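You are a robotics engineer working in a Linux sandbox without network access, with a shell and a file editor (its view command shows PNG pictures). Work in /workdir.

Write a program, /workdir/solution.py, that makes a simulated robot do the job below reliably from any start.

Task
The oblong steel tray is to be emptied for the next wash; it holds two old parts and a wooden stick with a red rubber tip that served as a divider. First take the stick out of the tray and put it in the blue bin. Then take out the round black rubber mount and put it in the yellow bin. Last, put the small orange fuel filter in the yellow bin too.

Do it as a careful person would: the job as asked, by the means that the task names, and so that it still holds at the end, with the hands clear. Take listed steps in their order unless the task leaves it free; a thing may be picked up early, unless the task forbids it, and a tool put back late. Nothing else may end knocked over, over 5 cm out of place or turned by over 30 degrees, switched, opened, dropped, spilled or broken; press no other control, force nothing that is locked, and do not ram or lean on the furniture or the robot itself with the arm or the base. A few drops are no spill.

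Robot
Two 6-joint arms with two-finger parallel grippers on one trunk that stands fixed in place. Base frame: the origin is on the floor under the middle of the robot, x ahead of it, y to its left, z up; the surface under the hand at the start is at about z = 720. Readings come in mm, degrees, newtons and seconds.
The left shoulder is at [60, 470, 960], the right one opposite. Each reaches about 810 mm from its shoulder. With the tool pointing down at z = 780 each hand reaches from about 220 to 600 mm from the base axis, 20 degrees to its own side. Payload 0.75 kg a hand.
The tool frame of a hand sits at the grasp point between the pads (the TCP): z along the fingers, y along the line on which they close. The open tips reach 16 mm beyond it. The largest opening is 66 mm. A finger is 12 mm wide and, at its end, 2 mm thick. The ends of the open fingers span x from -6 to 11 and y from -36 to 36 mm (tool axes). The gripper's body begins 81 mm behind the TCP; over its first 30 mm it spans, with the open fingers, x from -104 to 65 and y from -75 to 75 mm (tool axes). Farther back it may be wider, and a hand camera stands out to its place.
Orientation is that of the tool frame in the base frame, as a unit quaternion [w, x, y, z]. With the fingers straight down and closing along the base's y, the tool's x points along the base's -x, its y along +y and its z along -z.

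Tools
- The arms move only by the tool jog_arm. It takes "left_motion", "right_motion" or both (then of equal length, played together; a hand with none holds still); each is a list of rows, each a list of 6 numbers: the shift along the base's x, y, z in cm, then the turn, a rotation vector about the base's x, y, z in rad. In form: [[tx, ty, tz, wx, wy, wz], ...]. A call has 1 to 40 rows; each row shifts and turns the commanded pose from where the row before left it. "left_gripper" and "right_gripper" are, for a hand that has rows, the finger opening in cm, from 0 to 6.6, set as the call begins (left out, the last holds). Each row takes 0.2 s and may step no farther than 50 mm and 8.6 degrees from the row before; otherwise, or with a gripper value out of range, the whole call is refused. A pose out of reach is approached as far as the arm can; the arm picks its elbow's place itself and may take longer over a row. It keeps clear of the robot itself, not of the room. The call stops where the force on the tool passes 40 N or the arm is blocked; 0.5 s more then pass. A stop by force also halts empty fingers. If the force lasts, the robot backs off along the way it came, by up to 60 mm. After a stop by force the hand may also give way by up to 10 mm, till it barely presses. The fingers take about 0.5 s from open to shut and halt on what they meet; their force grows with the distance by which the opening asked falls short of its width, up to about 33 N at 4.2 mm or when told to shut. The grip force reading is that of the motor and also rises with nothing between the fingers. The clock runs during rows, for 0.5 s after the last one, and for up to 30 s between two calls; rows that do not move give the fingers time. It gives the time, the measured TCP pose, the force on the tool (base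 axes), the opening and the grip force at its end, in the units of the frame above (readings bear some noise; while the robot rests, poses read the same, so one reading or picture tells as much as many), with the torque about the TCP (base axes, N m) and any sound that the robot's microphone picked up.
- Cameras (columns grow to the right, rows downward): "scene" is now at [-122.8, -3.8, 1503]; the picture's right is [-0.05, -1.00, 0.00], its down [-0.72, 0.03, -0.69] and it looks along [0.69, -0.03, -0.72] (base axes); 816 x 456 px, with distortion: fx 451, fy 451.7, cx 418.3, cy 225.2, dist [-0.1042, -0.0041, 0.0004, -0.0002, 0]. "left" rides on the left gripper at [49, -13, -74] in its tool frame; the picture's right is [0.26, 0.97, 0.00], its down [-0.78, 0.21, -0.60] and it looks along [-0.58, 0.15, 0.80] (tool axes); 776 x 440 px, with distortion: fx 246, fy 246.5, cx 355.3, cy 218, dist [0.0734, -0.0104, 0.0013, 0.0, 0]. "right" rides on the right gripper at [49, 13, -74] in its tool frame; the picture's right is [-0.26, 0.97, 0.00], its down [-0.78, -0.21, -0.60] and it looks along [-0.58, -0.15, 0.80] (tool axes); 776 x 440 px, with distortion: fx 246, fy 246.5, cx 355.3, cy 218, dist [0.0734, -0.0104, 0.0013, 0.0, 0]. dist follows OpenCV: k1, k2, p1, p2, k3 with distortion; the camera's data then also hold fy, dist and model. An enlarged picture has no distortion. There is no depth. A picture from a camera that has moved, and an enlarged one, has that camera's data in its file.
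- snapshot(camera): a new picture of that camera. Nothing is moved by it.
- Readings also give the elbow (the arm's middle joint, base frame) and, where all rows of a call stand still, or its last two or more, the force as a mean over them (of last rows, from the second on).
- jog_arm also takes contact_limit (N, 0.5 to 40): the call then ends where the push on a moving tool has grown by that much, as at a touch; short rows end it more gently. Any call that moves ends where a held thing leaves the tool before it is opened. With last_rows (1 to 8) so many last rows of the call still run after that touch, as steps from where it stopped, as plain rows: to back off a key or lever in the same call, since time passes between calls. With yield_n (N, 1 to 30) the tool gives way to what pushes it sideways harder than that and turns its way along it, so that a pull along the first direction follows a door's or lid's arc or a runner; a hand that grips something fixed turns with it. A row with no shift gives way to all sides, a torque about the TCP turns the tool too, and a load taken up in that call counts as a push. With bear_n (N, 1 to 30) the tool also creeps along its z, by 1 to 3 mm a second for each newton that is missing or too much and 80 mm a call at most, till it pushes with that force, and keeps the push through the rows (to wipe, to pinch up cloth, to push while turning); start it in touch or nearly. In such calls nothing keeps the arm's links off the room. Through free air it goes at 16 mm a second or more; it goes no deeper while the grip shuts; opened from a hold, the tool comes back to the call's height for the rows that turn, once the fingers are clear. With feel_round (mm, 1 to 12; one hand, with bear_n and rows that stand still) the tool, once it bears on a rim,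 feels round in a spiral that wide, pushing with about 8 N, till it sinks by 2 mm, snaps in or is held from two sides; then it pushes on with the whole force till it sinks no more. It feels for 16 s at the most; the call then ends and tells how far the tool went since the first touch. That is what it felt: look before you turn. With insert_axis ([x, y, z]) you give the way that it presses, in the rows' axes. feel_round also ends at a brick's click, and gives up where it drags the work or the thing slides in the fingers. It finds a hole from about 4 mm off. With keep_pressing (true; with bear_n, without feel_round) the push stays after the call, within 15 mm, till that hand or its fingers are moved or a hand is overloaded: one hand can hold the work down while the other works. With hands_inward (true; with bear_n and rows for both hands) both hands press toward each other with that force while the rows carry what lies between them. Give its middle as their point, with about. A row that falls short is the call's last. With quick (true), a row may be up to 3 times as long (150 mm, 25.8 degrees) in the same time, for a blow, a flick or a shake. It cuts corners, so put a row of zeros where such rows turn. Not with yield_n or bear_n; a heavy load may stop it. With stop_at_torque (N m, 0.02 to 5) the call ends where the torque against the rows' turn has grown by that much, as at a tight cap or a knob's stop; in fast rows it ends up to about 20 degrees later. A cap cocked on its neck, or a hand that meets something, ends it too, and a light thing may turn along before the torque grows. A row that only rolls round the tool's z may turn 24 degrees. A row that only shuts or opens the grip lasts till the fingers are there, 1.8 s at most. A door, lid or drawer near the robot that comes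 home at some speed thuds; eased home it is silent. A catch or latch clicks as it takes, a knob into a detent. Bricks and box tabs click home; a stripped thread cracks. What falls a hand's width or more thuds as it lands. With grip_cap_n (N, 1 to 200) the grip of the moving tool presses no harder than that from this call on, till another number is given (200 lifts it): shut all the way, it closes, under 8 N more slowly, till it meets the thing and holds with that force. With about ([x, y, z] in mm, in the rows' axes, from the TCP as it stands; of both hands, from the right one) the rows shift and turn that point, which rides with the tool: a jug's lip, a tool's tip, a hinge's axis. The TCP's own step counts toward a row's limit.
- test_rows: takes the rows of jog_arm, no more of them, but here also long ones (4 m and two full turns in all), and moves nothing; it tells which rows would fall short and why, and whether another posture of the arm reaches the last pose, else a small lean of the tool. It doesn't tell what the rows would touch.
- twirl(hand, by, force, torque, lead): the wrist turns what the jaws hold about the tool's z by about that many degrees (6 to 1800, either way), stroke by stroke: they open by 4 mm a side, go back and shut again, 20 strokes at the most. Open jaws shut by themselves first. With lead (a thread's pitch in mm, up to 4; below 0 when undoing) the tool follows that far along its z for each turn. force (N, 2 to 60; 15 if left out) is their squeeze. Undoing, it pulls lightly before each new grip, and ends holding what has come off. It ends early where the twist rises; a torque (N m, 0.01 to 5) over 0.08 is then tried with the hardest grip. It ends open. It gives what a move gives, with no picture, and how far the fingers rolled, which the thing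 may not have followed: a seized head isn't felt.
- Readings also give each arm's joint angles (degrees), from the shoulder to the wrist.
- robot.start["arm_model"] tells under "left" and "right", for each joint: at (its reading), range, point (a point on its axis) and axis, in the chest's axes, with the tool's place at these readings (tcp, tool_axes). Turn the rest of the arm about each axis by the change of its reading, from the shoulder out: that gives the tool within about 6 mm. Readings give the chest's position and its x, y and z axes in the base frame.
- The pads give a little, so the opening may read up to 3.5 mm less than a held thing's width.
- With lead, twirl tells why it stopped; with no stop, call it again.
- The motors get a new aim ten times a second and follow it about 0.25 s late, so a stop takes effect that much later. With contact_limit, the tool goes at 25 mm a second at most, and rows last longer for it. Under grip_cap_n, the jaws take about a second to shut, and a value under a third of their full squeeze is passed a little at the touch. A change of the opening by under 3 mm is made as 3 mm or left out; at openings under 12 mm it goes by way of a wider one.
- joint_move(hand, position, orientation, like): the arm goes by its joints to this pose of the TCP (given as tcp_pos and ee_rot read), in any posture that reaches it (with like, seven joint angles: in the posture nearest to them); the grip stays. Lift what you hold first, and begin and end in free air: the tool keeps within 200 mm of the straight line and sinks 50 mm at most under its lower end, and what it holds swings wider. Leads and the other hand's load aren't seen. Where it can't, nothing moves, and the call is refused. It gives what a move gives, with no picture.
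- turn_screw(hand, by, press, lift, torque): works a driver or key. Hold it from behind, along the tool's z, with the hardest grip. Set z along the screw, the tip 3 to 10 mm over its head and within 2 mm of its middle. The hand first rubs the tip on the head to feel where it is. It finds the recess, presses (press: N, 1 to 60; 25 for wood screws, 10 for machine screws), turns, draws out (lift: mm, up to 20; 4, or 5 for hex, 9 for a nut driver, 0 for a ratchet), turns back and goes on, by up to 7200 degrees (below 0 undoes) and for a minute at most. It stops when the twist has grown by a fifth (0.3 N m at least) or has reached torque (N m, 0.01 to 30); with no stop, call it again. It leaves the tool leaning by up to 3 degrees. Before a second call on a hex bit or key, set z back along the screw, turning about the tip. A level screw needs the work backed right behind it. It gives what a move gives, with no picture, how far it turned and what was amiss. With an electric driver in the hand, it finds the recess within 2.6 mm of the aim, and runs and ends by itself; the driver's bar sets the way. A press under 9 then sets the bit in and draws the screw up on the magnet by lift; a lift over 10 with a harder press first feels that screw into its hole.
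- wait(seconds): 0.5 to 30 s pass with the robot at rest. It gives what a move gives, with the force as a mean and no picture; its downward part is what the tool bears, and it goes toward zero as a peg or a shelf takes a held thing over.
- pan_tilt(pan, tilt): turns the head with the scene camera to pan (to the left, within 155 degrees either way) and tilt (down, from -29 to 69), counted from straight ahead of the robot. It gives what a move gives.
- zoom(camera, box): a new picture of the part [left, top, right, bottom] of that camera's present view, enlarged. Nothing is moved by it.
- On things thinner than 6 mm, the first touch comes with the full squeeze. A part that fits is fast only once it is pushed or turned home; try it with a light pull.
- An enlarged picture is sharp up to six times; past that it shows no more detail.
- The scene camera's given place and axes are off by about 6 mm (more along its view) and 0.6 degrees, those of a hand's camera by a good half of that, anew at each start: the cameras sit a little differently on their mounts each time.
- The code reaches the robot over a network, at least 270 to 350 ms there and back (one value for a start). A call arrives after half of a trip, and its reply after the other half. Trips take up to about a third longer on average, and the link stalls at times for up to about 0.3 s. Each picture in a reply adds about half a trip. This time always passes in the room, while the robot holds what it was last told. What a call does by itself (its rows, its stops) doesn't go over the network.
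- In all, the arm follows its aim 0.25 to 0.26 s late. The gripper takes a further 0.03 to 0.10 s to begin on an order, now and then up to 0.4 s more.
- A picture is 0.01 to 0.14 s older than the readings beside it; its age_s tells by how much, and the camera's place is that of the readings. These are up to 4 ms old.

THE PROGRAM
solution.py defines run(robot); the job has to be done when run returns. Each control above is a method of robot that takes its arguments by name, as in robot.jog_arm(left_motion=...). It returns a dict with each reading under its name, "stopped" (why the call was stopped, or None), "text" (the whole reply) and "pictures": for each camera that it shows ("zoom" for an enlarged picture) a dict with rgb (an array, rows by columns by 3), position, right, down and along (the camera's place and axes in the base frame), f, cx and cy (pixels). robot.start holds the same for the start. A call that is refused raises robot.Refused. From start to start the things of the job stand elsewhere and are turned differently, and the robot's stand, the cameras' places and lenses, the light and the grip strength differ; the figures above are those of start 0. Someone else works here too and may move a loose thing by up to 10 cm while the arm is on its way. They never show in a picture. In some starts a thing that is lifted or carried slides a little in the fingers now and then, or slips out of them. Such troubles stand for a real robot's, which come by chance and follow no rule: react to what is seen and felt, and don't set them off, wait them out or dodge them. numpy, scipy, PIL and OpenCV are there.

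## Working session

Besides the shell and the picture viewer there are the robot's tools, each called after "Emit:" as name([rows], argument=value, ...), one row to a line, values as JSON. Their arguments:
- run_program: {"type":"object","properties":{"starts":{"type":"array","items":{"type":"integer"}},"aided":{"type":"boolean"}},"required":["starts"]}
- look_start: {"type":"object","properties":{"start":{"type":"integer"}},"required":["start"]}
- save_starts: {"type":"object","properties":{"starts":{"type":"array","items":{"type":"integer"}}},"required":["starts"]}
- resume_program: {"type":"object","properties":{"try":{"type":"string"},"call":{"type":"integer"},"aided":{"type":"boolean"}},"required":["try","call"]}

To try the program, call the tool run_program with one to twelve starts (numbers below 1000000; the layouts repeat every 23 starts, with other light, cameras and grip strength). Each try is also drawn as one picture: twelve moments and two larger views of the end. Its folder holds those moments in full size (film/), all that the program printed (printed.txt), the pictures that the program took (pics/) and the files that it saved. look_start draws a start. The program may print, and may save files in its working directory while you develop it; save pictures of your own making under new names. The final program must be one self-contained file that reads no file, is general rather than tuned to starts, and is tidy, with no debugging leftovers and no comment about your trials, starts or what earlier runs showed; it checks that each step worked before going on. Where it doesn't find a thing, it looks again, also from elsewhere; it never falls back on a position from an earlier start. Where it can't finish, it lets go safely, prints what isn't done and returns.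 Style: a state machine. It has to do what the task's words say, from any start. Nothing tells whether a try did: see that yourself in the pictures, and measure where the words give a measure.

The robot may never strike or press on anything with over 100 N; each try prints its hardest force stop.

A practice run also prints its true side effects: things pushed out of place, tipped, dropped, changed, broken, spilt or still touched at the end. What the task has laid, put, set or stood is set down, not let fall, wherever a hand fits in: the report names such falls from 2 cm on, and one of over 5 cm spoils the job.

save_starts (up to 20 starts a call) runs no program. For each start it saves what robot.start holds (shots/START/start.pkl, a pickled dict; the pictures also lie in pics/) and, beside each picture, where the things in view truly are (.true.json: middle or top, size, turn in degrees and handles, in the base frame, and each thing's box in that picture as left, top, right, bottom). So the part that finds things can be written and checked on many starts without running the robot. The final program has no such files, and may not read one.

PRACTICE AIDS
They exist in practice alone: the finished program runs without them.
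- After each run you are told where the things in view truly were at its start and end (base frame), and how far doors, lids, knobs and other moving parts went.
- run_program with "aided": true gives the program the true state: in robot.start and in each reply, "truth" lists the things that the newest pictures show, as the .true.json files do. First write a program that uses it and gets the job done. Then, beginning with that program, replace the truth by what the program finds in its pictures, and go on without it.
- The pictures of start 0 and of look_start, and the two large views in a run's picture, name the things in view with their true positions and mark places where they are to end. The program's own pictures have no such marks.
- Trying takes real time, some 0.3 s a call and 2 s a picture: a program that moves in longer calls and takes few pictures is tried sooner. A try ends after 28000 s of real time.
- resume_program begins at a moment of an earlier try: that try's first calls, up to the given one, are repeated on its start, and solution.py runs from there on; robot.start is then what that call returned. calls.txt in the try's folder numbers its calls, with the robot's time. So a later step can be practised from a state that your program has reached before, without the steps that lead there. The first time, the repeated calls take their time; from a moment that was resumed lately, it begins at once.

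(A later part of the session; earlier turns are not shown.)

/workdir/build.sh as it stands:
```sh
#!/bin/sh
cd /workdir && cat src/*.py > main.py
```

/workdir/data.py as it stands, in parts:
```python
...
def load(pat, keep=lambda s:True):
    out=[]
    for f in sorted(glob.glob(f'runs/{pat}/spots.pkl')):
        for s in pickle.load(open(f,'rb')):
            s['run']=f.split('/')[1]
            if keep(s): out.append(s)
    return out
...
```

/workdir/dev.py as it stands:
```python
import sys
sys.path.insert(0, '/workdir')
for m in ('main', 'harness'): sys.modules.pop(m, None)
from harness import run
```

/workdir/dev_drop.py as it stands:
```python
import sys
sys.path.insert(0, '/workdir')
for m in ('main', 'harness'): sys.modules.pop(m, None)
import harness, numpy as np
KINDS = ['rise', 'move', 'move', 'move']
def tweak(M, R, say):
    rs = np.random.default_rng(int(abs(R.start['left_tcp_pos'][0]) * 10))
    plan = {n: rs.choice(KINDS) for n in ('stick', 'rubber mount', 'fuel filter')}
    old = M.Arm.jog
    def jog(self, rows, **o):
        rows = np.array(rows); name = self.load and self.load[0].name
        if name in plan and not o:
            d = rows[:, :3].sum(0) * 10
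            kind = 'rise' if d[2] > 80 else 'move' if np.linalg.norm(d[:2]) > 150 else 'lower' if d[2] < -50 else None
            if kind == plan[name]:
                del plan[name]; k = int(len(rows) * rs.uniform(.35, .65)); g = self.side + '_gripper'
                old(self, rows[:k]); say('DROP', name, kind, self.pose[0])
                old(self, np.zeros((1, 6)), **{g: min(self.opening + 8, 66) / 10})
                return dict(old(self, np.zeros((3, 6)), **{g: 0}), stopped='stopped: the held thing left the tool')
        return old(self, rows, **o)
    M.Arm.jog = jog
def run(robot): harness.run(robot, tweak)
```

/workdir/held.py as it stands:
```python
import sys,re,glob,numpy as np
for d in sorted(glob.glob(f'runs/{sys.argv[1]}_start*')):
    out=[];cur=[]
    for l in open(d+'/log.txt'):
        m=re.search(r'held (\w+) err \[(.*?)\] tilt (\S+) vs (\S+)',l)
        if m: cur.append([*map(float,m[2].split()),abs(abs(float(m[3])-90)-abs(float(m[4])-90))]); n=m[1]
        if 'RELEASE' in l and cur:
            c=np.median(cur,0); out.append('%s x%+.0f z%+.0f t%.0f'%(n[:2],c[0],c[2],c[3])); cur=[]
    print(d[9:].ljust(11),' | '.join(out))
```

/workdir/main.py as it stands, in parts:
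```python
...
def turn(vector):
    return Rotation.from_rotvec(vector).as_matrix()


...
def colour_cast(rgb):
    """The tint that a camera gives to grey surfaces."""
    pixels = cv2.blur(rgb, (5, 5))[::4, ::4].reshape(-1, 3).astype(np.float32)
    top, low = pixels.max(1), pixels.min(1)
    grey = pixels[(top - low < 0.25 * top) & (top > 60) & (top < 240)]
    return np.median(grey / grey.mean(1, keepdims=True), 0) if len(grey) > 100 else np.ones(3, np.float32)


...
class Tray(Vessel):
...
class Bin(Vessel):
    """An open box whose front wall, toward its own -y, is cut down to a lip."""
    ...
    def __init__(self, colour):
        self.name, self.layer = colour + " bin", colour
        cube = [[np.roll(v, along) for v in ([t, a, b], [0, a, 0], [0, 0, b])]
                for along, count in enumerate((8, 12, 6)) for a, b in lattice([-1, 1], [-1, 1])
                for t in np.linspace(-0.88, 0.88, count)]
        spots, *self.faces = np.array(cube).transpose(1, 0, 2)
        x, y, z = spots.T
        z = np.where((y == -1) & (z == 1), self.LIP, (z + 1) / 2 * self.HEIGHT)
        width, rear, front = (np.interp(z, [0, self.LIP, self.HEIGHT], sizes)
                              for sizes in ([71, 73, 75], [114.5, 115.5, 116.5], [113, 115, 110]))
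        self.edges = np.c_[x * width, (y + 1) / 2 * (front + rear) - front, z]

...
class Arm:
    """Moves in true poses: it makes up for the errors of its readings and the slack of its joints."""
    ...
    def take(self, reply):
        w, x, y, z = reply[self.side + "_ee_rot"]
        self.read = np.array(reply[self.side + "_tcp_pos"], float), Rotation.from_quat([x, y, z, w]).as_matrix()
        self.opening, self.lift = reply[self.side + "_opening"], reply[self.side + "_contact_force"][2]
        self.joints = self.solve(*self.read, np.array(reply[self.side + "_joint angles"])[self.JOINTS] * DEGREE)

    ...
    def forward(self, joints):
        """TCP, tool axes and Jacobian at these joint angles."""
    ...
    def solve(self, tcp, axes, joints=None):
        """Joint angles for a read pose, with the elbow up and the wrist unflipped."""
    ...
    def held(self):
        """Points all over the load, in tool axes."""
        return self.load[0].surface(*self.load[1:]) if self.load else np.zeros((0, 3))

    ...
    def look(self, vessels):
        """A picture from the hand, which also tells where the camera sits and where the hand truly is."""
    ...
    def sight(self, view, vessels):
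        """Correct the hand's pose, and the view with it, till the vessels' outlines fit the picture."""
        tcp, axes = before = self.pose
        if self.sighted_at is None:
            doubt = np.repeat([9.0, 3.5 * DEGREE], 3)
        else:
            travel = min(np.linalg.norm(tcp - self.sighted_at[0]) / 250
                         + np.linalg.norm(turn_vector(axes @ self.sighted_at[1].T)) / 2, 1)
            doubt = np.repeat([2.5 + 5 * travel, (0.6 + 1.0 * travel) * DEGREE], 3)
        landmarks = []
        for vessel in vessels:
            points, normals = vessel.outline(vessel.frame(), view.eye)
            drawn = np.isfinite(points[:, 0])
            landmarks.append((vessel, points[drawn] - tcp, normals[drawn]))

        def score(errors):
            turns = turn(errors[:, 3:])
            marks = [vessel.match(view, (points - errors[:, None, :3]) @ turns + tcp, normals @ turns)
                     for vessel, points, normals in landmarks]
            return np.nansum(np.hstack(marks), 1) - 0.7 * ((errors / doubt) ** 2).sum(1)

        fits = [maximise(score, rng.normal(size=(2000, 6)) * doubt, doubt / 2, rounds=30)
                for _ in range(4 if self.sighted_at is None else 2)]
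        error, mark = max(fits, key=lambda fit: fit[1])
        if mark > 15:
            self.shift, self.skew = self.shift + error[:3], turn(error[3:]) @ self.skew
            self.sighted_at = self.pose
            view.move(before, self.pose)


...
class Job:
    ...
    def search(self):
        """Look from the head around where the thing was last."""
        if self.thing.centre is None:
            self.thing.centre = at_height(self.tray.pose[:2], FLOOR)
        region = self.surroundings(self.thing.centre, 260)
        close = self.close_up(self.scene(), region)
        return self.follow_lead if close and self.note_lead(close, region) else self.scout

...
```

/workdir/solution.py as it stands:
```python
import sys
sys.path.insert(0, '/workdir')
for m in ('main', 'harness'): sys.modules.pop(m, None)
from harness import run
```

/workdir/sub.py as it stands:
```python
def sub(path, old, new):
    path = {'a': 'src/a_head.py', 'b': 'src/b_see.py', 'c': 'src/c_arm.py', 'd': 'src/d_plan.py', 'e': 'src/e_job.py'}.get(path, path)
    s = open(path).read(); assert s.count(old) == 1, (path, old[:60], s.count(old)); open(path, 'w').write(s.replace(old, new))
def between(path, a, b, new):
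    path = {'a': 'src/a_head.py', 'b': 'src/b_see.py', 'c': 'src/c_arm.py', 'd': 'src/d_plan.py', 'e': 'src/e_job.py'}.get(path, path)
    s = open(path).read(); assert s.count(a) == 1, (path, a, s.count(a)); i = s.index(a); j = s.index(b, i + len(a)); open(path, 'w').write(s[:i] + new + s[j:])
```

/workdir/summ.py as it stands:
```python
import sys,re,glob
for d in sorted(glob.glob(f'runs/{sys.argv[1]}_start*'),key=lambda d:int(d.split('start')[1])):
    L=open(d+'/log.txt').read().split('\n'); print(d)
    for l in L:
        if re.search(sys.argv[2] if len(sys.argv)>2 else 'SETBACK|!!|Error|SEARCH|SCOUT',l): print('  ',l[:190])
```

View /workdir/v/m.png

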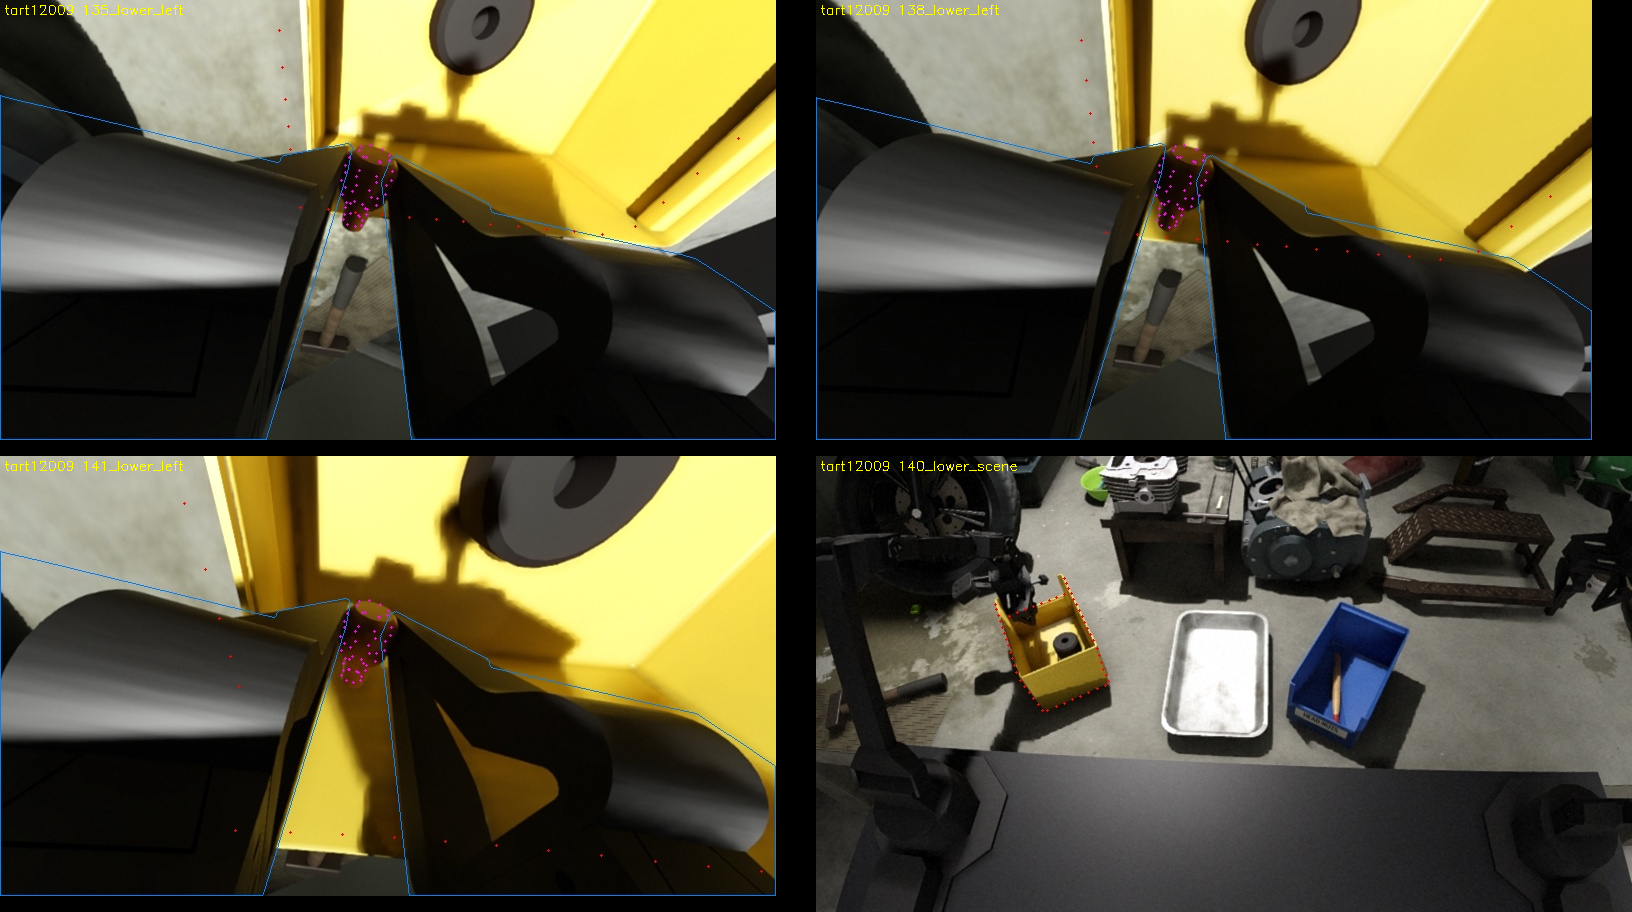

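```bash
cd /workdir && cat > t_joint.py <<'EOF'
import re,glob,pickle,numpy as np,sys
import main as M
np.set_printoptions(precision=1,suppress=True,linewidth=200)
st=pickle.load(open('shots/0/start.pkl','rb'))
class Rb: start=st
A={s:M.Arm(Rb,s) for s in('left','right')}
num=lambda s:np.array([float(x) for x in s.split()])
E=[];H=[];SEQ=[]
for d in sorted(glob.glob('runs/01[02]_*')+glob.glob('runs/009_*')):
    calls=pickle.load(open(d+'/calls.pkl','rb')); last={}; seq={'left':[],'right':[]}; state=''
    for l in open(d+'/log.txt'):
        m=re.search(r'#\d+ ([A-Z_]{4,})',l)
        if m: state=m[1]
        m=re.search(r'held (mount|filter) err \[(.*?)\]',l)
        if m: H.append(num(m[2]))
        m=re.search(r'#(\d+) +look (\w+) mark (-?\d+) shift \[(.*?)\] skew \[(.*?)\]',l)
        if not m or int(m[3])<=25: continue
        n=int(m[1]); side=m[2]; a=A[side]
        r=[c[2] for c in calls[:n] if side+'_joint angles' in c[2]][-1]
        q=np.radians(np.array(r[side+'_joint angles'])[a.JOINTS]); tcp,ax,J=a.forward(q)
        e=np.r_[num(m[4]),np.radians(num(m[5]))]
        seq[side].append((tcp,J,e,state,ax))
    SEQ+=[s for s in seq.values() if s]
pickle.dump(SEQ,open('v/seq.pkl','wb'))
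for s in SEQ:
    for p,c in zip(s,s[1:]):
        if np.linalg.norm(p[0]-c[0])>150:
            dq=np.linalg.solve(p[1],p[2]); E.append((c[2]-p[2],c[2]-c[1]@dq))
E=np.array(E); E[...,3:]*=57.3
print(len(E),'const rms',np.sqrt((E[:,0]**2).mean(0)),'joint rms',np.sqrt((E[:,1]**2).mean(0)))
H=np.array(H); print('held',len(H),np.sqrt((H**2).mean(0)),np.percentile(np.linalg.norm(H[:,:2],axis=1),[50,90,100]))
D=np.array([np.degrees(np.linalg.solve(s[0][1],s[0][2])) for s in SEQ]); print('dq rms',np.sqrt((D**2).mean(0)),D.mean(0))
EOF
python3 t_joint.py
```

```text
109 const rms [4.2 4.5 3.  1.2 1.  1.1] joint rms [9.1 4.8 5.5 0.9 1.1 1.1]
held 72 [4.6 4.9 2.3] [ 4.8  9.4 16.5]
dq rms [1.2 1.7 3.  3.  2.2 3. ] [ 0.1 -0.1 -0.1  0.4 -0.5  1. ]
```

```bash
cd /workdir && ls runs/012_start12009/pics | sed -n '1,6p;60,66p'; cat runs/012_start12009/pics/135_left.json 2>/dev/null | head -c 600; python3 -c "
import pickle
c=pickle.load(open('runs/012_start12009/calls.pkl','rb')); print(c[134][0],c[134][1],list(c[134][2])[:30])"
```

```text
000_left.json
000_left.png
000_right.json
000_right.png
000_scene.json
000_scene.png
118_scene.png
119_left.json
119_left.png
121_scene.json
121_scene.png
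122_left.json
122_left.png
snapshot {'camera': 'left'} ['stopped', 'text', 'taken', 'truth']
```

```bash
cd /workdir && ls runs/012_start12009/pics | tr '\n' ' '; cat runs/012_start12009/pics/122_left.json | tr -d ' \n'; echo; grep -n "snapshot\|zoom" runs/012_start12009/calls.txt | tail -12; ls runs/012_start12009
```

```text
000_left.json 000_left.png 000_right.json 000_right.png 000_scene.json 000_scene.png 005_scene.json 005_scene.png 006_zoom.json 006_zoom.png 011_left.json 011_left.png 014_left.json 014_left.png 016_left.json 016_left.png 028_left.json 028_left.png 031_left.json 031_left.png 048_scene.json 048_scene.png 049_zoom.json 049_zoom.png 054_right.json 054_right.png 057_right.json 057_right.png 059_right.json 059_right.png 072_scene.json 072_scene.png 073_right.json 073_right.png 075_scene.json 075_scene.png 076_right.json 076_right.png 078_scene.json 078_scene.png 079_right.json 079_right.png 092_right.json 092_right.png 095_scene.json 095_scene.png 096_zoom.json 096_zoom.png 100_left.json 100_left.png 102_left.json 102_left.png 104_left.json 104_left.png 115_scene.json 115_scene.png 116_left.json 116_left.png 118_scene.json 118_scene.png 119_left.json 119_left.png 121_scene.json 121_scene.png 122_left.json 122_left.png 138_left.json 138_left.png 140_scene.json 140_scene.png 141_zoom.json 141_zoom.png 144_left.json 144_left.png 147_left.json 147_left.png 149_left.json 149_left.png 160_scene.json 160_scene.png 161_left.json 161_left.png 163_scene.json 163_scene.png 164_left.json 164_left.png 166_scene.json 166_scene.png 167_left.json 167_left.png 181_left.json 181_left.png {"position":[419.3,440.2,868.1],"right":[0.677,0.736,-0.0021],"down":[0.4816,-0.4408,0.7574],"along":[0.5566,-0.5138,-0.6529],"f":246.0,"cx":355.3,"cy":218.0,"fy":246.5,"dist":[0.0734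,-0.0104,0.0013,0.0,0],"model":"radial","age_s":0.083}
116:116 226.1 s snapshot
117:117 228.5 s zoom
120:120 236.1 s snapshot
122:122 240.0 s snapshot
124:124 243.3 s snapshot
134:134 265.5 s snapshot
135:135 266.6 s snapshot
137:137 269.3 s snapshot
138:138 270.4 s snapshot
140:140 274.6 s snapshot
141:141 275.6 s snapshot
154:154 297.7 s snapshot
calls.pkl
calls.txt
film
film.png
log.txt
ov
pics
printed.txt
solution.py
spots.pkl
```

```bash
cd /workdir && cat > t_sight.py <<'EOF'
import re,glob,pickle,json,cv2,numpy as np,sys,time
import main as M
from multiprocessing import Pool
np.set_printoptions(precision=1,suppress=True,linewidth=200)
st=pickle.load(open('shots/0/start.pkl','rb'))
num=lambda s:np.array([float(x) for x in s.split()])
def pic(f):
    p=json.load(open(f[:-4]+'.json')); p['rgb']=cv2.imread(f)[...,::-1].copy(); return p
def run(d):
    calls=pickle.load(open(d+'/calls.pkl','rb')); P=[f for f in sorted(glob.glob(d+'/pics/*.png')) if re.search('left|right',f)][2:]
    class Rb:
        start=st
        def snapshot(camera): return {'pictures':{camera:Rb.p}}
    A={s:M.Arm(Rb,s) for s in('left','right')}; V={v.name:v for v in (M.Tray(),M.Bin('blue'),M.Bin('yellow'))}
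    for s,a in A.items(): a.cast=M.colour_cast(pic(d+f'/pics/000_{s}.png')['rgb'])
    k=-1; held=None; out=[]; state=''; cur=[]
    for l in open(d+'/log.txt'):
        m=re.search(r'#\d+ ([A-Z_]{4,})',l)
        if m:
            state=m[1]
            if cur: out.append(cur); cur=[]
        m=re.search(r'find (tray|\w+ bin) \S+ \[(.*?)\]',l)
        if m and state=='SURVEY': V[m[1]].pose=num(m[2])*[1,1,M.DEGREE]
        m=re.search(r'held (\w+) err \[(.*?)\]',l)
        if m: held=m[1],num(m[2])
        m=re.search(r'#(\d+) +look (\w+) (?:mark -?\d+ )?shift \[(.*?)\] skew \[(.*?)\] lens \[(.*?)\]',l)
        if not m: continue
        k+=1; n=int(m[1]); a=A[m[2]]; shift,skew=num(m[3]),M.turn(num(m[4])*M.DEGREE)
        a.take([c[2] for c in calls[:n] if 'left_tcp_pos' in c[2]][-1])
        a.lens_marks=-0.05*((a.LENS_SHIFTS-num(m[5]))**2).sum(1)
        if state=='LOWER' and held[0]!='stick':
            true=shift+skew@a.read[1]@held[1]; Rb.p=pic(P[k]); a.load=1; s0=a.shift.copy(); a.look(list(V.values()))
            cur.append((np.linalg.norm((true-s0)[:2]),np.linalg.norm((true-shift)[:2]),np.linalg.norm((true-a.shift)[:2]),(true-a.shift)[2],np.any(s0!=a.shift)))
        else: a.shift,a.skew=shift,skew; a.sighted_at=a.pose
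    return [(c[0][0],*c[-1][1:4],any(x[4] for x in c),c[min(1,len(c)-1)][2]) for c in out]
with Pool(2) as p: R=np.array(sum(p.map(run,sorted(glob.glob('runs/012_*'))),[]))
print(len(R),'accepted',R[:,4].mean())
for i,n in ((0,'before'),(1,'logged'),(5,'now 2nd'),(2,'now last'),(3,'z')): print(n,np.percentile(abs(R[:,i]),[50,80,90,100]))
EOF
time python3 t_sight.py; python3 - <<'EOF'
from sub import *
sub('b','enumerate((8, 12, 6))','enumerate((12, 18, 9))')
sub('c','if mark > 15:','if mark > 9:')
EOF
./build.sh; time python3 t_sight.py
```

```text
24 accepted 0.5
before [ 5.8  6.9  8.8 16.5]
logged [ 4.9  8.4 10.9 16. ]
now 2nd [ 5.3  7.5  9.  15.2]
now last [ 6.5  8.1 10.1 16. ]
z [1.8 3.3 4.  5.1]
24 accepted 0.9583333333333334
before [ 5.8  6.9  8.8 16.5]
logged [ 4.9  8.4 10.9 16. ]
now 2nd [5.4 7.4 7.8 9.8]
now last [ 5.4  6.9  8.  12.5]
z [1.4 2.2 3.8 4.4]
real	0m30.094s
user	0m57.333s
sys	0m1.720s

real	0m26.550s
user	0m50.528s
sys	0m1.406s
```

```bash
cd /workdir && cp dev_drop.py solution.py && python3 -c "print([s%23 for s in (52,53,54,55,56,57)])"
```

```text
[6, 7, 8, 9, 10, 11]
```

Emit:
run_program(starts=[52,53,54,55,56,57], aided=true)

```text
start 52: the program ran to its end; ended at 1088 s after 454 calls; force stops 0; side effects: rubber mount was dropped, not set down; rubber engine mount was let fall 16 cm into its place; picture: runs/013_start52/film.png
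truly, at the start (base frame, mm): lapping stick middle [467.0, 84.0, 733.0], turned -90.0 degrees; parts bin middle [321.0, -268.0, 782.0], turned -164.0 degrees; rubber engine mount middle [471.0, 21.0, 744.0], turned -90.0 degrees; parts bin middle [515.0, 322.0, 782.0], turned 131.0 degrees; orange fuel filter middle [387.0, 29.0, 733.0], turned -90.0 degrees; steel wash tray middle [420.0, 60.0, 741.0], turned -90.0 degrees; T-handle scraper middle [782.0, 99.0, 914.0], turned 177.0 degrees; small rag middle [748.0, -203.0, 898.0], its own corners [[687.0, -173.0, 891.0], [709.0, -247.0, 877.0], [809.0, -234.0, 909.0], [790.0, -155.0, 901.0]], 79% lying open; narrow oily rag middle [767.0, -104.0, 901.0], its own corners [[691.0, -115.0, 887.0], [762.0, -181.0, 896.0], [837.0, -97.0, 921.0], [763.0, -31.0, 916.0]], 76% lying open
truly, at the end (base frame, mm): lapping stick middle [331.0, -261.0, 733.0], turned 172.0 degrees; parts bin middle [322.0, -268.0, 783.0], turned -164.0 degrees; rubber engine mount middle [543.0, 174.0, 747.0], turned -2.0 degrees; parts bin middle [515.0, 322.0, 783.0], turned 131.0 degrees; orange fuel filter middle [434.0, 32.0, 734.0], turned 148.0 degrees
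t=1088 picks=4 setbacks=11 left=2

start 53: the program ran to its end; ended at 587 s after 271 calls; force stops 0; side effects: none; picture: runs/013_start53/film.png
truly, at the start (base frame, mm): lapping stick middle [517.0, 84.0, 733.0], turned -90.0 degrees; parts bin middle [509.0, -255.0, 782.0], turned 132.0 degrees; rubber engine mount middle [521.0, 21.0, 744.0], turned -90.0 degrees; parts bin middle [358.0, 277.0, 782.0], turned 109.0 degrees; orange fuel filter middle [437.0, 29.0, 733.0], turned -90.0 degrees; steel wash tray middle [470.0, 60.0, 741.0], turned -90.0 degrees
truly, at the end (base frame, mm): lapping stick middle [533.0, -123.0, 729.0], turned -62.0 degrees; parts bin middle [509.0, -255.0, 783.0], turned 132.0 degrees; rubber engine mount middle [521.0, 21.0, 744.0], turned -90.0 degrees; parts bin middle [358.0, 277.0, 782.0], turned 109.0 degrees; orange fuel filter middle [437.0, 29.0, 734.0], turned -90.0 degrees
t=587 picks=2 setbacks=10 left=3

start 54: the program ran to its end; ended at 436 s after 212 calls; force stops 0; side effects: none; picture: runs/013_start54/film.png
truly, at the start (base frame, mm): lapping stick middle [467.0, 34.0, 733.0], turned -90.0 degrees; parts bin middle [396.0, -235.0, 782.0], turned -105.0 degrees; rubber engine mount middle [471.0, -29.0, 744.0], turned -90.0 degrees; parts bin middle [433.0, 290.0, 782.0], turned 70.0 degrees; orange fuel filter middle [387.0, -21.0, 733.0], turned -90.0 degrees; steel wash tray middle [420.0, 10.0, 741.0], turned -90.0 degrees; T-handle scraper middle [782.0, 49.0, 914.0], turned 177.0 degrees
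truly, at the end (base frame, mm): lapping stick middle [399.0, -221.0, 733.0], turned -89.0 degrees; parts bin middle [396.0, -235.0, 783.0], turned -105.0 degrees; rubber engine mount middle [431.0, 284.0, 751.0], turned 170.0 degrees; parts bin middle [433.0, 290.0, 782.0], turned 71.0 degrees; orange fuel filter middle [497.0, 287.0, 734.0], turned -6.0 degrees; hammer middle [329.0, 726.0, 738.0], turned 113.0 degrees
t=436 picks=6 setbacks=3 left=0

start 55: the program ran to its end; ended at 527 s after 261 calls; force stops 0; side effects: none; picture: runs/013_start55/film.png
truly, at the start (base frame, mm): lapping stick middle [517.0, 134.0, 733.0], turned -90.0 degrees; parts bin middle [476.0, -246.0, 782.0], turned 2.0 degrees; rubber engine mount middle [521.0, 71.0, 744.0], turned -90.0 degrees; parts bin middle [443.0, 330.0, 782.0], turned 85.0 degrees; orange fuel filter middle [437.0, 79.0, 733.0], turned -90.0 degrees; steel wash tray middle [470.0, 110.0, 741.0], turned -90.0 degrees
truly, at the end (base frame, mm): lapping stick middle [409.0, -249.0, 733.0], turned -10.0 degrees; parts bin middle [397.0, -251.0, 783.0], turned 3.0 degrees; rubber engine mount middle [437.0, 314.0, 744.0], turned -91.0 degrees; parts bin middle [443.0, 330.0, 782.0], turned 85.0 degrees; orange fuel filter middle [508.0, 347.0, 734.0], turned -17.0 degrees
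t=527 picks=7 setbacks=4 left=0

start 56: the program ran to its end; ended at 891 s after 451 calls; force stops 0; side effects: fuel filter was dropped, not set down; orange fuel filter was let fall 16 cm into its place; picture: runs/013_start56/film.png
truly, at the start (base frame, mm): lapping stick middle [467.0, 84.0, 733.0], turned -90.0 degrees; parts bin middle [351.0, -266.0, 782.0], turned -157.0 degrees; rubber engine mount middle [471.0, 21.0, 744.0], turned -90.0 degrees; parts bin middle [425.0, 409.0, 782.0], turned -63.0 degrees; orange fuel filter middle [387.0, 29.0, 733.0], turned -90.0 degrees; steel wash tray middle [420.0, 60.0, 741.0], turned -90.0 degrees
truly, at the end (base frame, mm): lapping stick middle [369.0, -265.0, 733.0], turned -145.0 degrees; parts bin middle [351.0, -266.0, 783.0], turned -157.0 degrees; rubber engine mount middle [428.0, 390.0, 744.0], turned 19.0 degrees; parts bin middle [425.0, 409.0, 783.0], turned -63.0 degrees; orange fuel filter middle [351.0, 169.0, 730.0], turned -43.0 degrees
t=891 picks=6 setbacks=13 left=1

start 57: the program ran to its end; ended at 525 s after 271 calls; force stops 3, the hardest at 43 N; side effects: none; picture: runs/013_start57/film.png
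truly, at the start (base frame, mm): lapping stick middle [467.0, 84.0, 733.0], turned -90.0 degrees; parts bin middle [474.0, -204.0, 782.0], turned -69.0 degrees; rubber engine mount middle [471.0, 21.0, 744.0], turned -90.0 degrees; parts bin middle [367.0, 312.0, 782.0], turned -103.0 degrees; orange fuel filter middle [387.0, 29.0, 733.0], turned -90.0 degrees; steel wash tray middle [420.0, 60.0, 741.0], turned -90.0 degrees; small rag middle [748.0, -204.0, 898.0], its own corners [[687.0, -173.0, 891.0], [709.0, -247.0, 877.0], [809.0, -234.0, 909.0], [790.0, -155.0, 901.0]], 79% lying open; T-handle scraper middle [782.0, 99.0, 914.0], turned 177.0 degrees; narrow oily rag middle [767.0, -104.0, 901.0], its own corners [[691.0, -115.0, 887.0], [762.0, -181.0, 896.0], [837.0, -97.0, 921.0], [763.0, -31.0, 916.0]], 76% lying open
truly, at the end (base frame, mm): lapping stick middle [325.0, 83.0, 750.0], turned -115.0 degrees; parts bin middle [480.0, -201.0, 783.0], turned -69.0 degrees; rubber engine mount middle [471.0, 21.0, 744.0], turned -90.0 degrees; parts bin middle [367.0, 312.0, 782.0], turned -103.0 degrees; orange fuel filter middle [383.0, 29.0, 734.0], turned -90.0 degrees
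t=525 picks=3 setbacks=10 left=3
```

```bash
cd /workdir && python3 drops.py 013 | cut -c1-600; python3 summ.py 013 '!!' | grep -v "left the tool" | cut -c1-200
```

```text
runs/013_start52
  #64 stick move [342.2 -22.3 934.6] -> stick [390.0, 13.0, 733.0] yaw 72.0 tilt 91
    gras rele OK
  #135 rubber mount move [493.4 157.9 909.1] -> mount [543.0, 174.0, 746.0] yaw -2.0 tilt 90
    sear scou !the_hand_does_not_see_the_rubber_m sear scou !the_hand_does_not_see_the_rubber_m sear scou !the_hand_does_not_see_the_rubber_m sear scou !the_hand_does_not_see_the_rubber_m sear scou !the_hand_does_not_see_the_rubber_m sear scou !the_hand_does_not_see_the_rubber_m sear scou !the_rubber_mount_is_nowhere_to_be_ sear scou repl !the_hand_does_not_see_the_rubber_m sear scou !the_hand_does_not_see_the_rubber_m sear scou !the_hand_does_not_see_the_rubber_m give
runs/013_start53
  #60 stick move [417.5 -54.5 933.9] -> stick [533.0, -123.0, 729.0] yaw -62.0 tilt 91
    sear !no_hand_gets_at_the_stick sear !no_hand_gets_at_the_stick sear !no_hand_gets_at_the_stick sear scou !the_hand_does_not_see_the_stick sear scou repl !no_grip_on_the_stick_holds_good sear scou !the_stick_is_no_longer_where_it_wa sear scou repl*4 !no_grip_on_the_stick_holds_good sear scou !no_hand_gets_at_the_stick sear scou !the_stick_is_no_longer_where_it_wa sear scou !the_stick_is_no_longer_where_it_wa give
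runs/013_start54
  #26 stick rise [408.2  22.3 786.6] -> stick [463.0, 26.0, 733.0] yaw -88.0 tilt 91
    gras rele OK
  #98 rubber mount move [449.8  86.  917. ] -> mount [450.0, -23.0, 751.0] yaw 177.0 tilt 90
    sear scou gras rele OK
  #165 fuel filter move [428.8 110.3 904. ] -> filter [434.0, 175.0, 730.0] yaw -23.0 tilt 90
    sear gras rele OK
runs/013_start55
  #64 stick move [ 440.1 -152.4  953.9] -> stick [554.0, -40.0, 729.0] yaw -73.0 tilt 91
    sear gras !the_blue_bin_has_been_moved rele OK
  #140 rubber mount move [497.4 146.2 909.1] -> mount [507.0, 150.0, 744.0] yaw -92.0 tilt 1
    gras rele OK
  #203 fuel filter rise [424.1  77.7 790.4] -> filter [440.0, 79.0, 734.0] yaw -90.0 tilt 90
    gras rele scou OK
runs/013_start56
  #23 stick rise [424.9  84.8 820.7] -> stick [467.0, 86.0, 733.0] yaw -90.0 tilt 91
    gras rele repl gras rele OK
  #153 rubber mount move [467.2 283.3 914.4] -> mount [375.0, 186.0, 740.0] yaw -6.0 tilt 0
    sear gras rele OK
  #215 fuel filter move [376.3 193.4 914.8] -> filter [351.0, 169.0, 730.0] yaw -43.0 tilt 90
    sear scou !no_hand_gets_at_the_fuel_filter sear scou !no_hand_gets_at_the_fuel_filter sear scou !no_hand_gets_at_the_fuel_filter sear scou !no_hand_gets_at_the_fuel_filter sear scou !no_hand_gets_at_the_fuel_filter sear scou !the_fuel_filter_is_nowhere_to_be_s sear scou !the_fuel_filter_is_nowhere_to_be_s sear scou !the_fuel_filter_is_nowhere_to_be_s sear scou !the_fuel_filter_is_nowhere_to_be_s sear scou !the_fuel_filter_is_nowhere_to_be_s give
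runs/013_start57
  #63 stick move [362.3  -7.4 920.4] -> stick [386.0, 16.0, 751.0] yaw -31.0 tilt 104
    repl*2 gras !the_right_arm_stopped_in_row_4_(ri !the_stick_does_not_get_down_into_t !the_right_arm_stopped_in_row_3_(ri !the_stick_does_not_get_down_into_t*5 !the_right_arm_stopped_in_row_4_(ri !the_stick_does_not_get_down_into_t give
runs/013_start52
runs/013_start53
runs/013_start54
runs/013_start55
runs/013_start56
runs/013_start57
    230.3 #110    !! jog_arm stopped in row 4 (right hand): the force on the tool passed its limit at 40 N (the readings are from after the stop); the commanded pose is now the measured one []
    285.6 #141    !! jog_arm stopped in row 3 (right hand): the force on the tool passed its limit at 40 N (the readings are from after the stop); the commanded pose is now the measured one []
    455.0 #237    !! jog_arm stopped in row 4 (right hand): the force on the tool passed its limit at 43 N (the readings are from after the stop); the commanded pose is now the measured one []
```

```bash
cd /workdir && cp dev.py solution.py && python3 -c "
import random; random.seed(5)
for r in range(4):
    print([23*random.randrange(100,40000)+(i+12*r)%15 for i in range(12)])"
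```

```text
[387320, 542709, 801230, 46003, 704149, 377688, 80460, 238724, 172945, 562704, 709330, 373968]
[576231, 821918, 156000, 867399, 378121, 22059, 328972, 617508, 423573, 276742, 589313, 242865]
[110731, 211472, 672807, 193281, 201631, 4982, 10304, 317999, 327085, 252290, 253234, 438362]
[475071, 302089, 815082, 310969, 276125, 299057, 579934, 452676, 34813, 546710, 627694, 252450]
```

Emit:
run_program(starts=[387320,542709,801230,46003,704149,377688,80460,238724,172945,562704,709330,373968], aided=true)

```text
start 387320: the program ran to its end; ended at 370 s after 174 calls; force stops 0; side effects: none; picture: runs/014_start387320/film.png
truly, at the start (base frame, mm): lapping stick middle [467.0, 84.0, 733.0], turned -90.0 degrees; parts bin middle [318.0, -219.0, 782.0], turned -1.0 degrees; rubber engine mount middle [471.0, 21.0, 744.0], turned -90.0 degrees; parts bin middle [471.0, 406.0, 782.0], turned -18.0 degrees; orange fuel filter middle [387.0, 29.0, 733.0], turned -90.0 degrees; steel wash tray middle [420.0, 60.0, 741.0], turned -90.0 degrees; cylinder head middle [800.0, 233.0, 960.0], turned -90.0 degrees; T-handle scraper middle [782.0, 99.0, 914.0], turned 177.0 degrees; cream-handled pick middle [785.0, 73.0, 913.0], turned -6.0 degrees; narrow oily rag middle [767.0, -104.0, 901.0], its own corners [[691.0, -115.0, 887.0], [762.0, -181.0, 896.0], [837.0, -97.0, 921.0], [763.0, -31.0, 916.0]], 76% lying open; small rag middle [748.0, -203.0, 898.0], its own corners [[687.0, -173.0, 891.0], [709.0, -247.0, 877.0], [809.0, -234.0, 909.0], [790.0, -155.0, 901.0]], 79% lying open
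truly, at the end (base frame, mm): lapping stick middle [323.0, -215.0, 733.0], turned -15.0 degrees; parts bin middle [318.0, -219.0, 783.0], turned 0.0 degrees; rubber engine mount middle [496.0, 397.0, 744.0], turned -60.0 degrees; parts bin middle [472.0, 406.0, 782.0], turned -18.0 degrees; orange fuel filter middle [476.0, 333.0, 734.0], turned -110.0 degrees
truly, parts that move: scooter wheel turns from 0 (shut) to 360 (open) degrees: 0 at the start, 0 to 0 on the way, 0 at the end
t=370 picks=4 setbacks=1 left=0

start 542709: the program ran to its end; ended at 353 s after 166 calls; force stops 0; side effects: none; picture: runs/014_start542709/film.png
truly, at the start (base frame, mm): lapping stick middle [517.0, 134.0, 733.0], turned -90.0 degrees; parts bin middle [371.0, -102.0, 782.0], turned -77.0 degrees; rubber engine mount middle [521.0, 71.0, 744.0], turned -90.0 degrees; parts bin middle [548.0, 360.0, 782.0], turned -175.0 degrees; orange fuel filter middle [437.0, 79.0, 733.0], turned -90.0 degrees; steel wash tray middle [470.0, 110.0, 741.0], turned -90.0 degrees
truly, at the end (base frame, mm): lapping stick middle [383.0, -151.0, 733.0], turned 113.0 degrees; parts bin middle [371.0, -102.0, 783.0], turned -77.0 degrees; rubber engine mount middle [574.0, 365.0, 744.0], turned -22.0 degrees; parts bin middle [548.0, 360.0, 782.0], turned -175.0 degrees; orange fuel filter middle [513.0, 343.0, 733.0], turned 106.0 degrees
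t=353 picks=4 setbacks=0 left=0

start 801230: the program ran to its end; ended at 365 s after 178 calls; force stops 0; side effects: none; picture: runs/014_start801230/film.png
truly, at the start (base frame, mm): lapping stick middle [517.0, 84.0, 733.0], turned -90.0 degrees; parts bin middle [431.0, -178.0, 782.0], turned 88.0 degrees; rubber engine mount middle [521.0, 21.0, 744.0], turned -90.0 degrees; parts bin middle [512.0, 348.0, 782.0], turned 95.0 degrees; orange fuel filter middle [437.0, 29.0, 733.0], turned -90.0 degrees; steel wash tray middle [470.0, 60.0, 741.0], turned -90.0 degrees
truly, at the end (base frame, mm): lapping stick middle [433.0, -165.0, 733.0], turned 74.0 degrees; parts bin middle [431.0, -178.0, 783.0], turned 88.0 degrees; rubber engine mount middle [522.0, 318.0, 744.0], turned -105.0 degrees; parts bin middle [511.0, 348.0, 782.0], turned 95.0 degrees; orange fuel filter middle [568.0, 379.0, 734.0], turned 3.0 degrees
truly, parts that move: scooter wheel turns from 0 (shut) to 360 (open) degrees: 0 at the start, 0 to 0 on the way, 0 at the end
t=364 picks=4 setbacks=0 left=0

start 46003: the program ran to its end; ended at 349 s after 172 calls; force stops 0; side effects: none; picture: runs/014_start46003/film.png
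truly, at the start (base frame, mm): lapping stick middle [467.0, 84.0, 733.0], turned -90.0 degrees; parts bin middle [399.0, -193.0, 782.0], turned -118.0 degrees; rubber engine mount middle [471.0, 21.0, 744.0], turned -90.0 degrees; parts bin middle [457.0, 411.0, 782.0], turned 122.0 degrees; orange fuel filter middle [387.0, 29.0, 733.0], turned -90.0 degrees; steel wash tray middle [420.0, 60.0, 741.0], turned -90.0 degrees; T-handle scraper middle [782.0, 99.0, 914.0], turned 177.0 degrees; cylinder head middle [800.0, 233.0, 960.0], turned -90.0 degrees; cream-handled pick middle [785.0, 73.0, 913.0], turned -6.0 degrees
truly, at the end (base frame, mm): lapping stick middle [403.0, -196.0, 733.0], turned -103.0 degrees; parts bin middle [399.0, -193.0, 783.0], turned -118.0 degrees; rubber engine mount middle [460.0, 393.0, 744.0], turned -77.0 degrees; parts bin middle [458.0, 411.0, 782.0], turned 122.0 degrees; orange fuel filter middle [493.0, 464.0, 734.0], turned 29.0 degrees
truly, parts that move: scooter wheel turns from 0 (shut) to 360 (open) degrees: 0 at the start, 0 to 0 on the way, 0 at the end
t=349 picks=4 setbacks=0 left=0

start 704149: the program ran to its end; ended at 346 s after 174 calls; force stops 0; side effects: none; picture: runs/014_start704149/film.png
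truly, at the start (base frame, mm): lapping stick middle [467.0, 84.0, 733.0], turned -90.0 degrees; parts bin middle [386.0, -285.0, 782.0], turned -147.0 degrees; rubber engine mount middle [471.0, 21.0, 744.0], turned -90.0 degrees; parts bin middle [338.0, 312.0, 782.0], turned 173.0 degrees; orange fuel filter middle [387.0, 29.0, 733.0], turned -90.0 degrees; steel wash tray middle [420.0, 60.0, 741.0], turned -90.0 degrees; T-handle scraper middle [782.0, 99.0, 914.0], turned 177.0 degrees
truly, at the end (base frame, mm): lapping stick middle [397.0, -277.0, 733.0], turned -121.0 degrees; parts bin middle [386.0, -285.0, 783.0], turned -147.0 degrees; rubber engine mount middle [361.0, 334.0, 744.0], turned -25.0 degrees; parts bin middle [339.0, 312.0, 782.0], turned 173.0 degrees; orange fuel filter middle [310.0, 310.0, 734.0], turned 97.0 degrees
t=346 picks=4 setbacks=0 left=0

start 377688: the program ran to its end; ended at 358 s after 178 calls; force stops 0; side effects: none; picture: runs/014_start377688/film.png
truly, at the start (base frame, mm): lapping stick middle [517.0, 84.0, 733.0], turned -90.0 degrees; parts bin middle [416.0, -207.0, 782.0], turned 178.0 degrees; rubber engine mount middle [521.0, 21.0, 744.0], turned -90.0 degrees; parts bin middle [530.0, 280.0, 782.0], turned 81.0 degrees; orange fuel filter middle [437.0, 29.0, 733.0], turned -90.0 degrees; steel wash tray middle [470.0, 60.0, 741.0], turned -90.0 degrees; T-handle scraper middle [832.0, 99.0, 914.0], turned 177.0 degrees; cylinder head middle [850.0, 233.0, 960.0], turned -90.0 degrees
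truly, at the end (base frame, mm): lapping stick middle [416.0, -210.0, 733.0], turned -161.0 degrees; parts bin middle [416.0, -207.0, 783.0], turned 178.0 degrees; rubber engine mount middle [533.0, 251.0, 744.0], turned -114.0 degrees; parts bin middle [530.0, 280.0, 782.0], turned 81.0 degrees; orange fuel filter middle [578.0, 306.0, 733.0], turned -23.0 degrees
t=358 picks=4 setbacks=0 left=0

start 80460: the program ran to its end; ended at 344 s after 176 calls; force stops 0; side effects: none; picture: runs/014_start80460/film.png
truly, at the start (base frame, mm): lapping stick middle [467.0, 84.0, 733.0], turned -90.0 degrees; parts bin middle [321.0, -268.0, 782.0], turned -164.0 degrees; rubber engine mount middle [471.0, 21.0, 744.0], turned -90.0 degrees; parts bin middle [515.0, 322.0, 782.0], turned 131.0 degrees; orange fuel filter middle [387.0, 29.0, 733.0], turned -90.0 degrees; steel wash tray middle [420.0, 60.0, 741.0], turned -90.0 degrees
truly, at the end (base frame, mm): lapping stick middle [339.0, -265.0, 733.0], turned -145.0 degrees; parts bin middle [322.0, -268.0, 783.0], turned -164.0 degrees; rubber engine mount middle [528.0, 297.0, 744.0], turned -63.0 degrees; parts bin middle [516.0, 322.0, 782.0], turned 131.0 degrees; orange fuel filter middle [546.0, 384.0, 734.0], turned 36.0 degrees
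truly, parts that move: scooter wheel turns from 0 (shut) to 360 (open) degrees: 0 at the start, 0 to 0 on the way, 0 at the end
t=344 picks=4 setbacks=0 left=0

start 238724: the program ran to its end; ended at 399 s after 192 calls; force stops 0; side effects: none; picture: runs/014_start238724/film.png
truly, at the start (base frame, mm): lapping stick middle [517.0, 84.0, 733.0], turned -90.0 degrees; parts bin middle [509.0, -255.0, 782.0], turned 132.0 degrees; rubber engine mount middle [521.0, 21.0, 744.0], turned -90.0 degrees; parts bin middle [358.0, 277.0, 782.0], turned 109.0 degrees; orange fuel filter middle [437.0, 29.0, 733.0], turned -90.0 degrees; steel wash tray middle [470.0, 60.0, 741.0], turned -90.0 degrees
truly, at the end (base frame, mm): lapping stick middle [529.0, -287.0, 733.0], turned -60.0 degrees; parts bin middle [509.0, -255.0, 783.0], turned 132.0 degrees; rubber engine mount middle [362.0, 240.0, 744.0], turned -141.0 degrees; parts bin middle [360.0, 274.0, 782.0], turned 109.0 degrees; orange fuel filter middle [387.0, 319.0, 733.0], turned 14.0 degrees
t=399 picks=4 setbacks=1 left=0

start 172945: the program ran to its end; ended at 310 s after 154 calls; force stops 0; side effects: none; picture: runs/014_start172945/film.png
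truly, at the start (base frame, mm): lapping stick middle [467.0, 34.0, 733.0], turned -90.0 degrees; parts bin middle [396.0, -235.0, 782.0], turned -105.0 degrees; rubber engine mount middle [471.0, -29.0, 744.0], turned -90.0 degrees; parts bin middle [433.0, 290.0, 782.0], turned 70.0 degrees; orange fuel filter middle [387.0, -21.0, 733.0], turned -90.0 degrees; steel wash tray middle [420.0, 10.0, 741.0], turned -90.0 degrees
truly, at the end (base frame, mm): lapping stick middle [382.0, -220.0, 733.0], turned -92.0 degrees; parts bin middle [396.0, -235.0, 783.0], turned -105.0 degrees; rubber engine mount middle [435.0, 257.0, 744.0], turned -134.0 degrees; parts bin middle [435.0, 289.0, 782.0], turned 70.0 degrees; orange fuel filter middle [503.0, 294.0, 734.0], turned -35.0 degrees; hammer middle [329.0, 726.0, 738.0], turned 113.0 degrees; nail middle [484.0, 715.0, 722.0], turned -166.0 degrees
t=310 picks=3 setbacks=1 left=0

start 562704: the program ran to its end; ended at 361 s after 174 calls; force stops 0; side effects: none; picture: runs/014_start562704/film.png
truly, at the start (base frame, mm): lapping stick middle [517.0, 134.0, 733.0], turned -90.0 degrees; parts bin middle [476.0, -246.0, 782.0], turned 2.0 degrees; rubber engine mount middle [521.0, 71.0, 744.0], turned -90.0 degrees; parts bin middle [443.0, 330.0, 782.0], turned 85.0 degrees; orange fuel filter middle [437.0, 79.0, 733.0], turned -90.0 degrees; steel wash tray middle [470.0, 110.0, 741.0], turned -90.0 degrees
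truly, at the end (base frame, mm): lapping stick middle [487.0, -259.0, 733.0], turned 166.0 degrees; parts bin middle [476.0, -246.0, 783.0], turned 2.0 degrees; rubber engine mount middle [451.0, 294.0, 744.0], turned -109.0 degrees; parts bin middle [443.0, 330.0, 782.0], turned 85.0 degrees; orange fuel filter middle [457.0, 360.0, 733.0], turned -6.0 degrees
t=361 picks=4 setbacks=0 left=0

start 709330: the program ran to its end; ended at 346 s after 169 calls; force stops 0; side effects: none; picture: runs/014_start709330/film.png
truly, at the start (base frame, mm): lapping stick middle [467.0, 84.0, 733.0], turned -90.0 degrees; parts bin middle [351.0, -266.0, 782.0], turned -157.0 degrees; rubber engine mount middle [471.0, 21.0, 744.0], turned -90.0 degrees; parts bin middle [425.0, 409.0, 782.0], turned -63.0 degrees; orange fuel filter middle [387.0, 29.0, 733.0], turned -90.0 degrees; steel wash tray middle [420.0, 60.0, 741.0], turned -90.0 degrees; T-handle scraper middle [782.0, 99.0, 914.0], turned 177.0 degrees; narrow oily rag middle [767.0, -104.0, 901.0], its own corners [[691.0, -115.0, 887.0], [762.0, -181.0, 896.0], [837.0, -97.0, 921.0], [763.0, -31.0, 916.0]], 76% lying open; small rag middle [748.0, -203.0, 898.0], its own corners [[687.0, -173.0, 891.0], [709.0, -247.0, 877.0], [809.0, -234.0, 909.0], [790.0, -155.0, 901.0]], 79% lying open
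truly, at the end (base frame, mm): lapping stick middle [357.0, -265.0, 733.0], turned -141.0 degrees; parts bin middle [351.0, -266.0, 783.0], turned -157.0 degrees; rubber engine mount middle [431.0, 384.0, 744.0], turned -71.0 degrees; parts bin middle [425.0, 409.0, 782.0], turned -63.0 degrees; orange fuel filter middle [358.0, 416.0, 734.0], turned 39.0 degrees
t=346 picks=4 setbacks=0 left=0

start 373968: the program ran to its end; ended at 377 s after 188 calls; force stops 0; side effects: none; picture: runs/014_start373968/film.png
truly, at the start (base frame, mm): lapping stick middle [467.0, 84.0, 733.0], turned -90.0 degrees; parts bin middle [474.0, -204.0, 782.0], turned -69.0 degrees; rubber engine mount middle [471.0, 21.0, 744.0], turned -90.0 degrees; parts bin middle [367.0, 312.0, 782.0], turned -103.0 degrees; orange fuel filter middle [387.0, 29.0, 733.0], turned -90.0 degrees; steel wash tray middle [420.0, 60.0, 741.0], turned -90.0 degrees; small rag middle [748.0, -203.0, 898.0], its own corners [[687.0, -173.0, 891.0], [709.0, -247.0, 877.0], [809.0, -234.0, 909.0], [790.0, -155.0, 901.0]], 79% lying open; narrow oily rag middle [767.0, -104.0, 901.0], its own corners [[691.0, -115.0, 887.0], [762.0, -181.0, 896.0], [837.0, -97.0, 921.0], [763.0, -31.0, 916.0]], 76% lying open
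truly, at the end (base frame, mm): lapping stick middle [468.0, -194.0, 733.0], turned -58.0 degrees; parts bin middle [474.0, -204.0, 783.0], turned -69.0 degrees; rubber engine mount middle [359.0, 289.0, 744.0], turned -138.0 degrees; parts bin middle [369.0, 311.0, 782.0], turned -103.0 degrees; orange fuel filter middle [313.0, 357.0, 734.0], turned -15.0 degrees
t=377 picks=4 setbacks=1 left=0
```

```bash
cd /workdir && python3 summ.py 014 'SETBACK|!!|Error|SEARCH|SCOUT|REPLAN' | cut -c1-150; python3 held.py 014; grep -h "place .* bin\|pick " runs/014_*/log.txt | awk '{for(i=1;i<=NF;i++) if($i=="cost") print $3, $4, $5, $(i+1)}' | grep place | sort -k4 -n | tail -5
```

```text
runs/014_start46003
runs/014_start80460
runs/014_start172945
     22.4 #9 REPLAN stick
    122.1 #61 REPLAN rubber mount
    136.3 #68    SETBACK the hand does not see the rubber mount
runs/014_start238724
    224.8 #108    SETBACK the rubber mount is no longer where it was
runs/014_start373968
    202.8 #102    SETBACK the hand does not see the rubber mount
runs/014_start377688
runs/014_start387320
    200.8 #93    SETBACK the hand does not see the rubber mount
runs/014_start542709
runs/014_start562704
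    110.1 #49 REPLAN stick
runs/014_start704149
runs/014_start709330
runs/014_start801230
start172945 st x+15 z-1 t2 | mo x+0 z+3 t0 | fi x-5 z+10 t2
start238724 st x-0 z+1 t4 | st x+2 z+10 t7 | mo x-0 z+4 t1 | fi x-6 z+3 t0
start373968 st x-2 z+0 t0 | st x-2 z+4 t0 | mo x-2 z+2 t0 | fi x-3 z+3 t1
start377688 st x+2 z+0 t0 | st x-1 z+8 t8 | mo x+5 z-4 t0 | fi x-4 z+1 t0
start387320 st x-45 z+4 t2 | st x-31 z-18 t14 | mo x+65 z-9 t0 | fi x+69 z-10 t0
start46003  st x-4 z+3 t6 | st x-7 z+7 t5 | mo x-1 z+1 t0 | fi x+1 z+0 t2
start542709 st x-1 z+1 t2 | st x+3 z+2 t1 | mo x-6 z+3 t2 | fi x+4 z+0 t1
start562704 st x+10 z-2 t1 | st x+10 z-1 t3 | mo x-9 z+10 t1 | fi x-4 z-1 t1
start704149 st x+2 z+6 t4 | st x+2 z+2 t1 | mo x+4 z+3 t0 | fi x+0 z-2 t3
start709330 st x+1 z+2 t1 | st x+0 z-0 t1 | mo x+0 z-1 t1 | fi x-5 z+6 t1
start801230 st x-3 z+0 t2 | st x-3 z+6 t5 | mo x-1 z+2 t0 | fi x-2 z-3 t0
start80460  st x-2 z+1 t2 | st x-8 z+4 t2 | mo x-8 z+2 t0 | fi x+2 z-0 t1
place left yellow 11.5
place left yellow 11.8
place right blue 12.8
place right blue 19.0
place right blue 19.1
```

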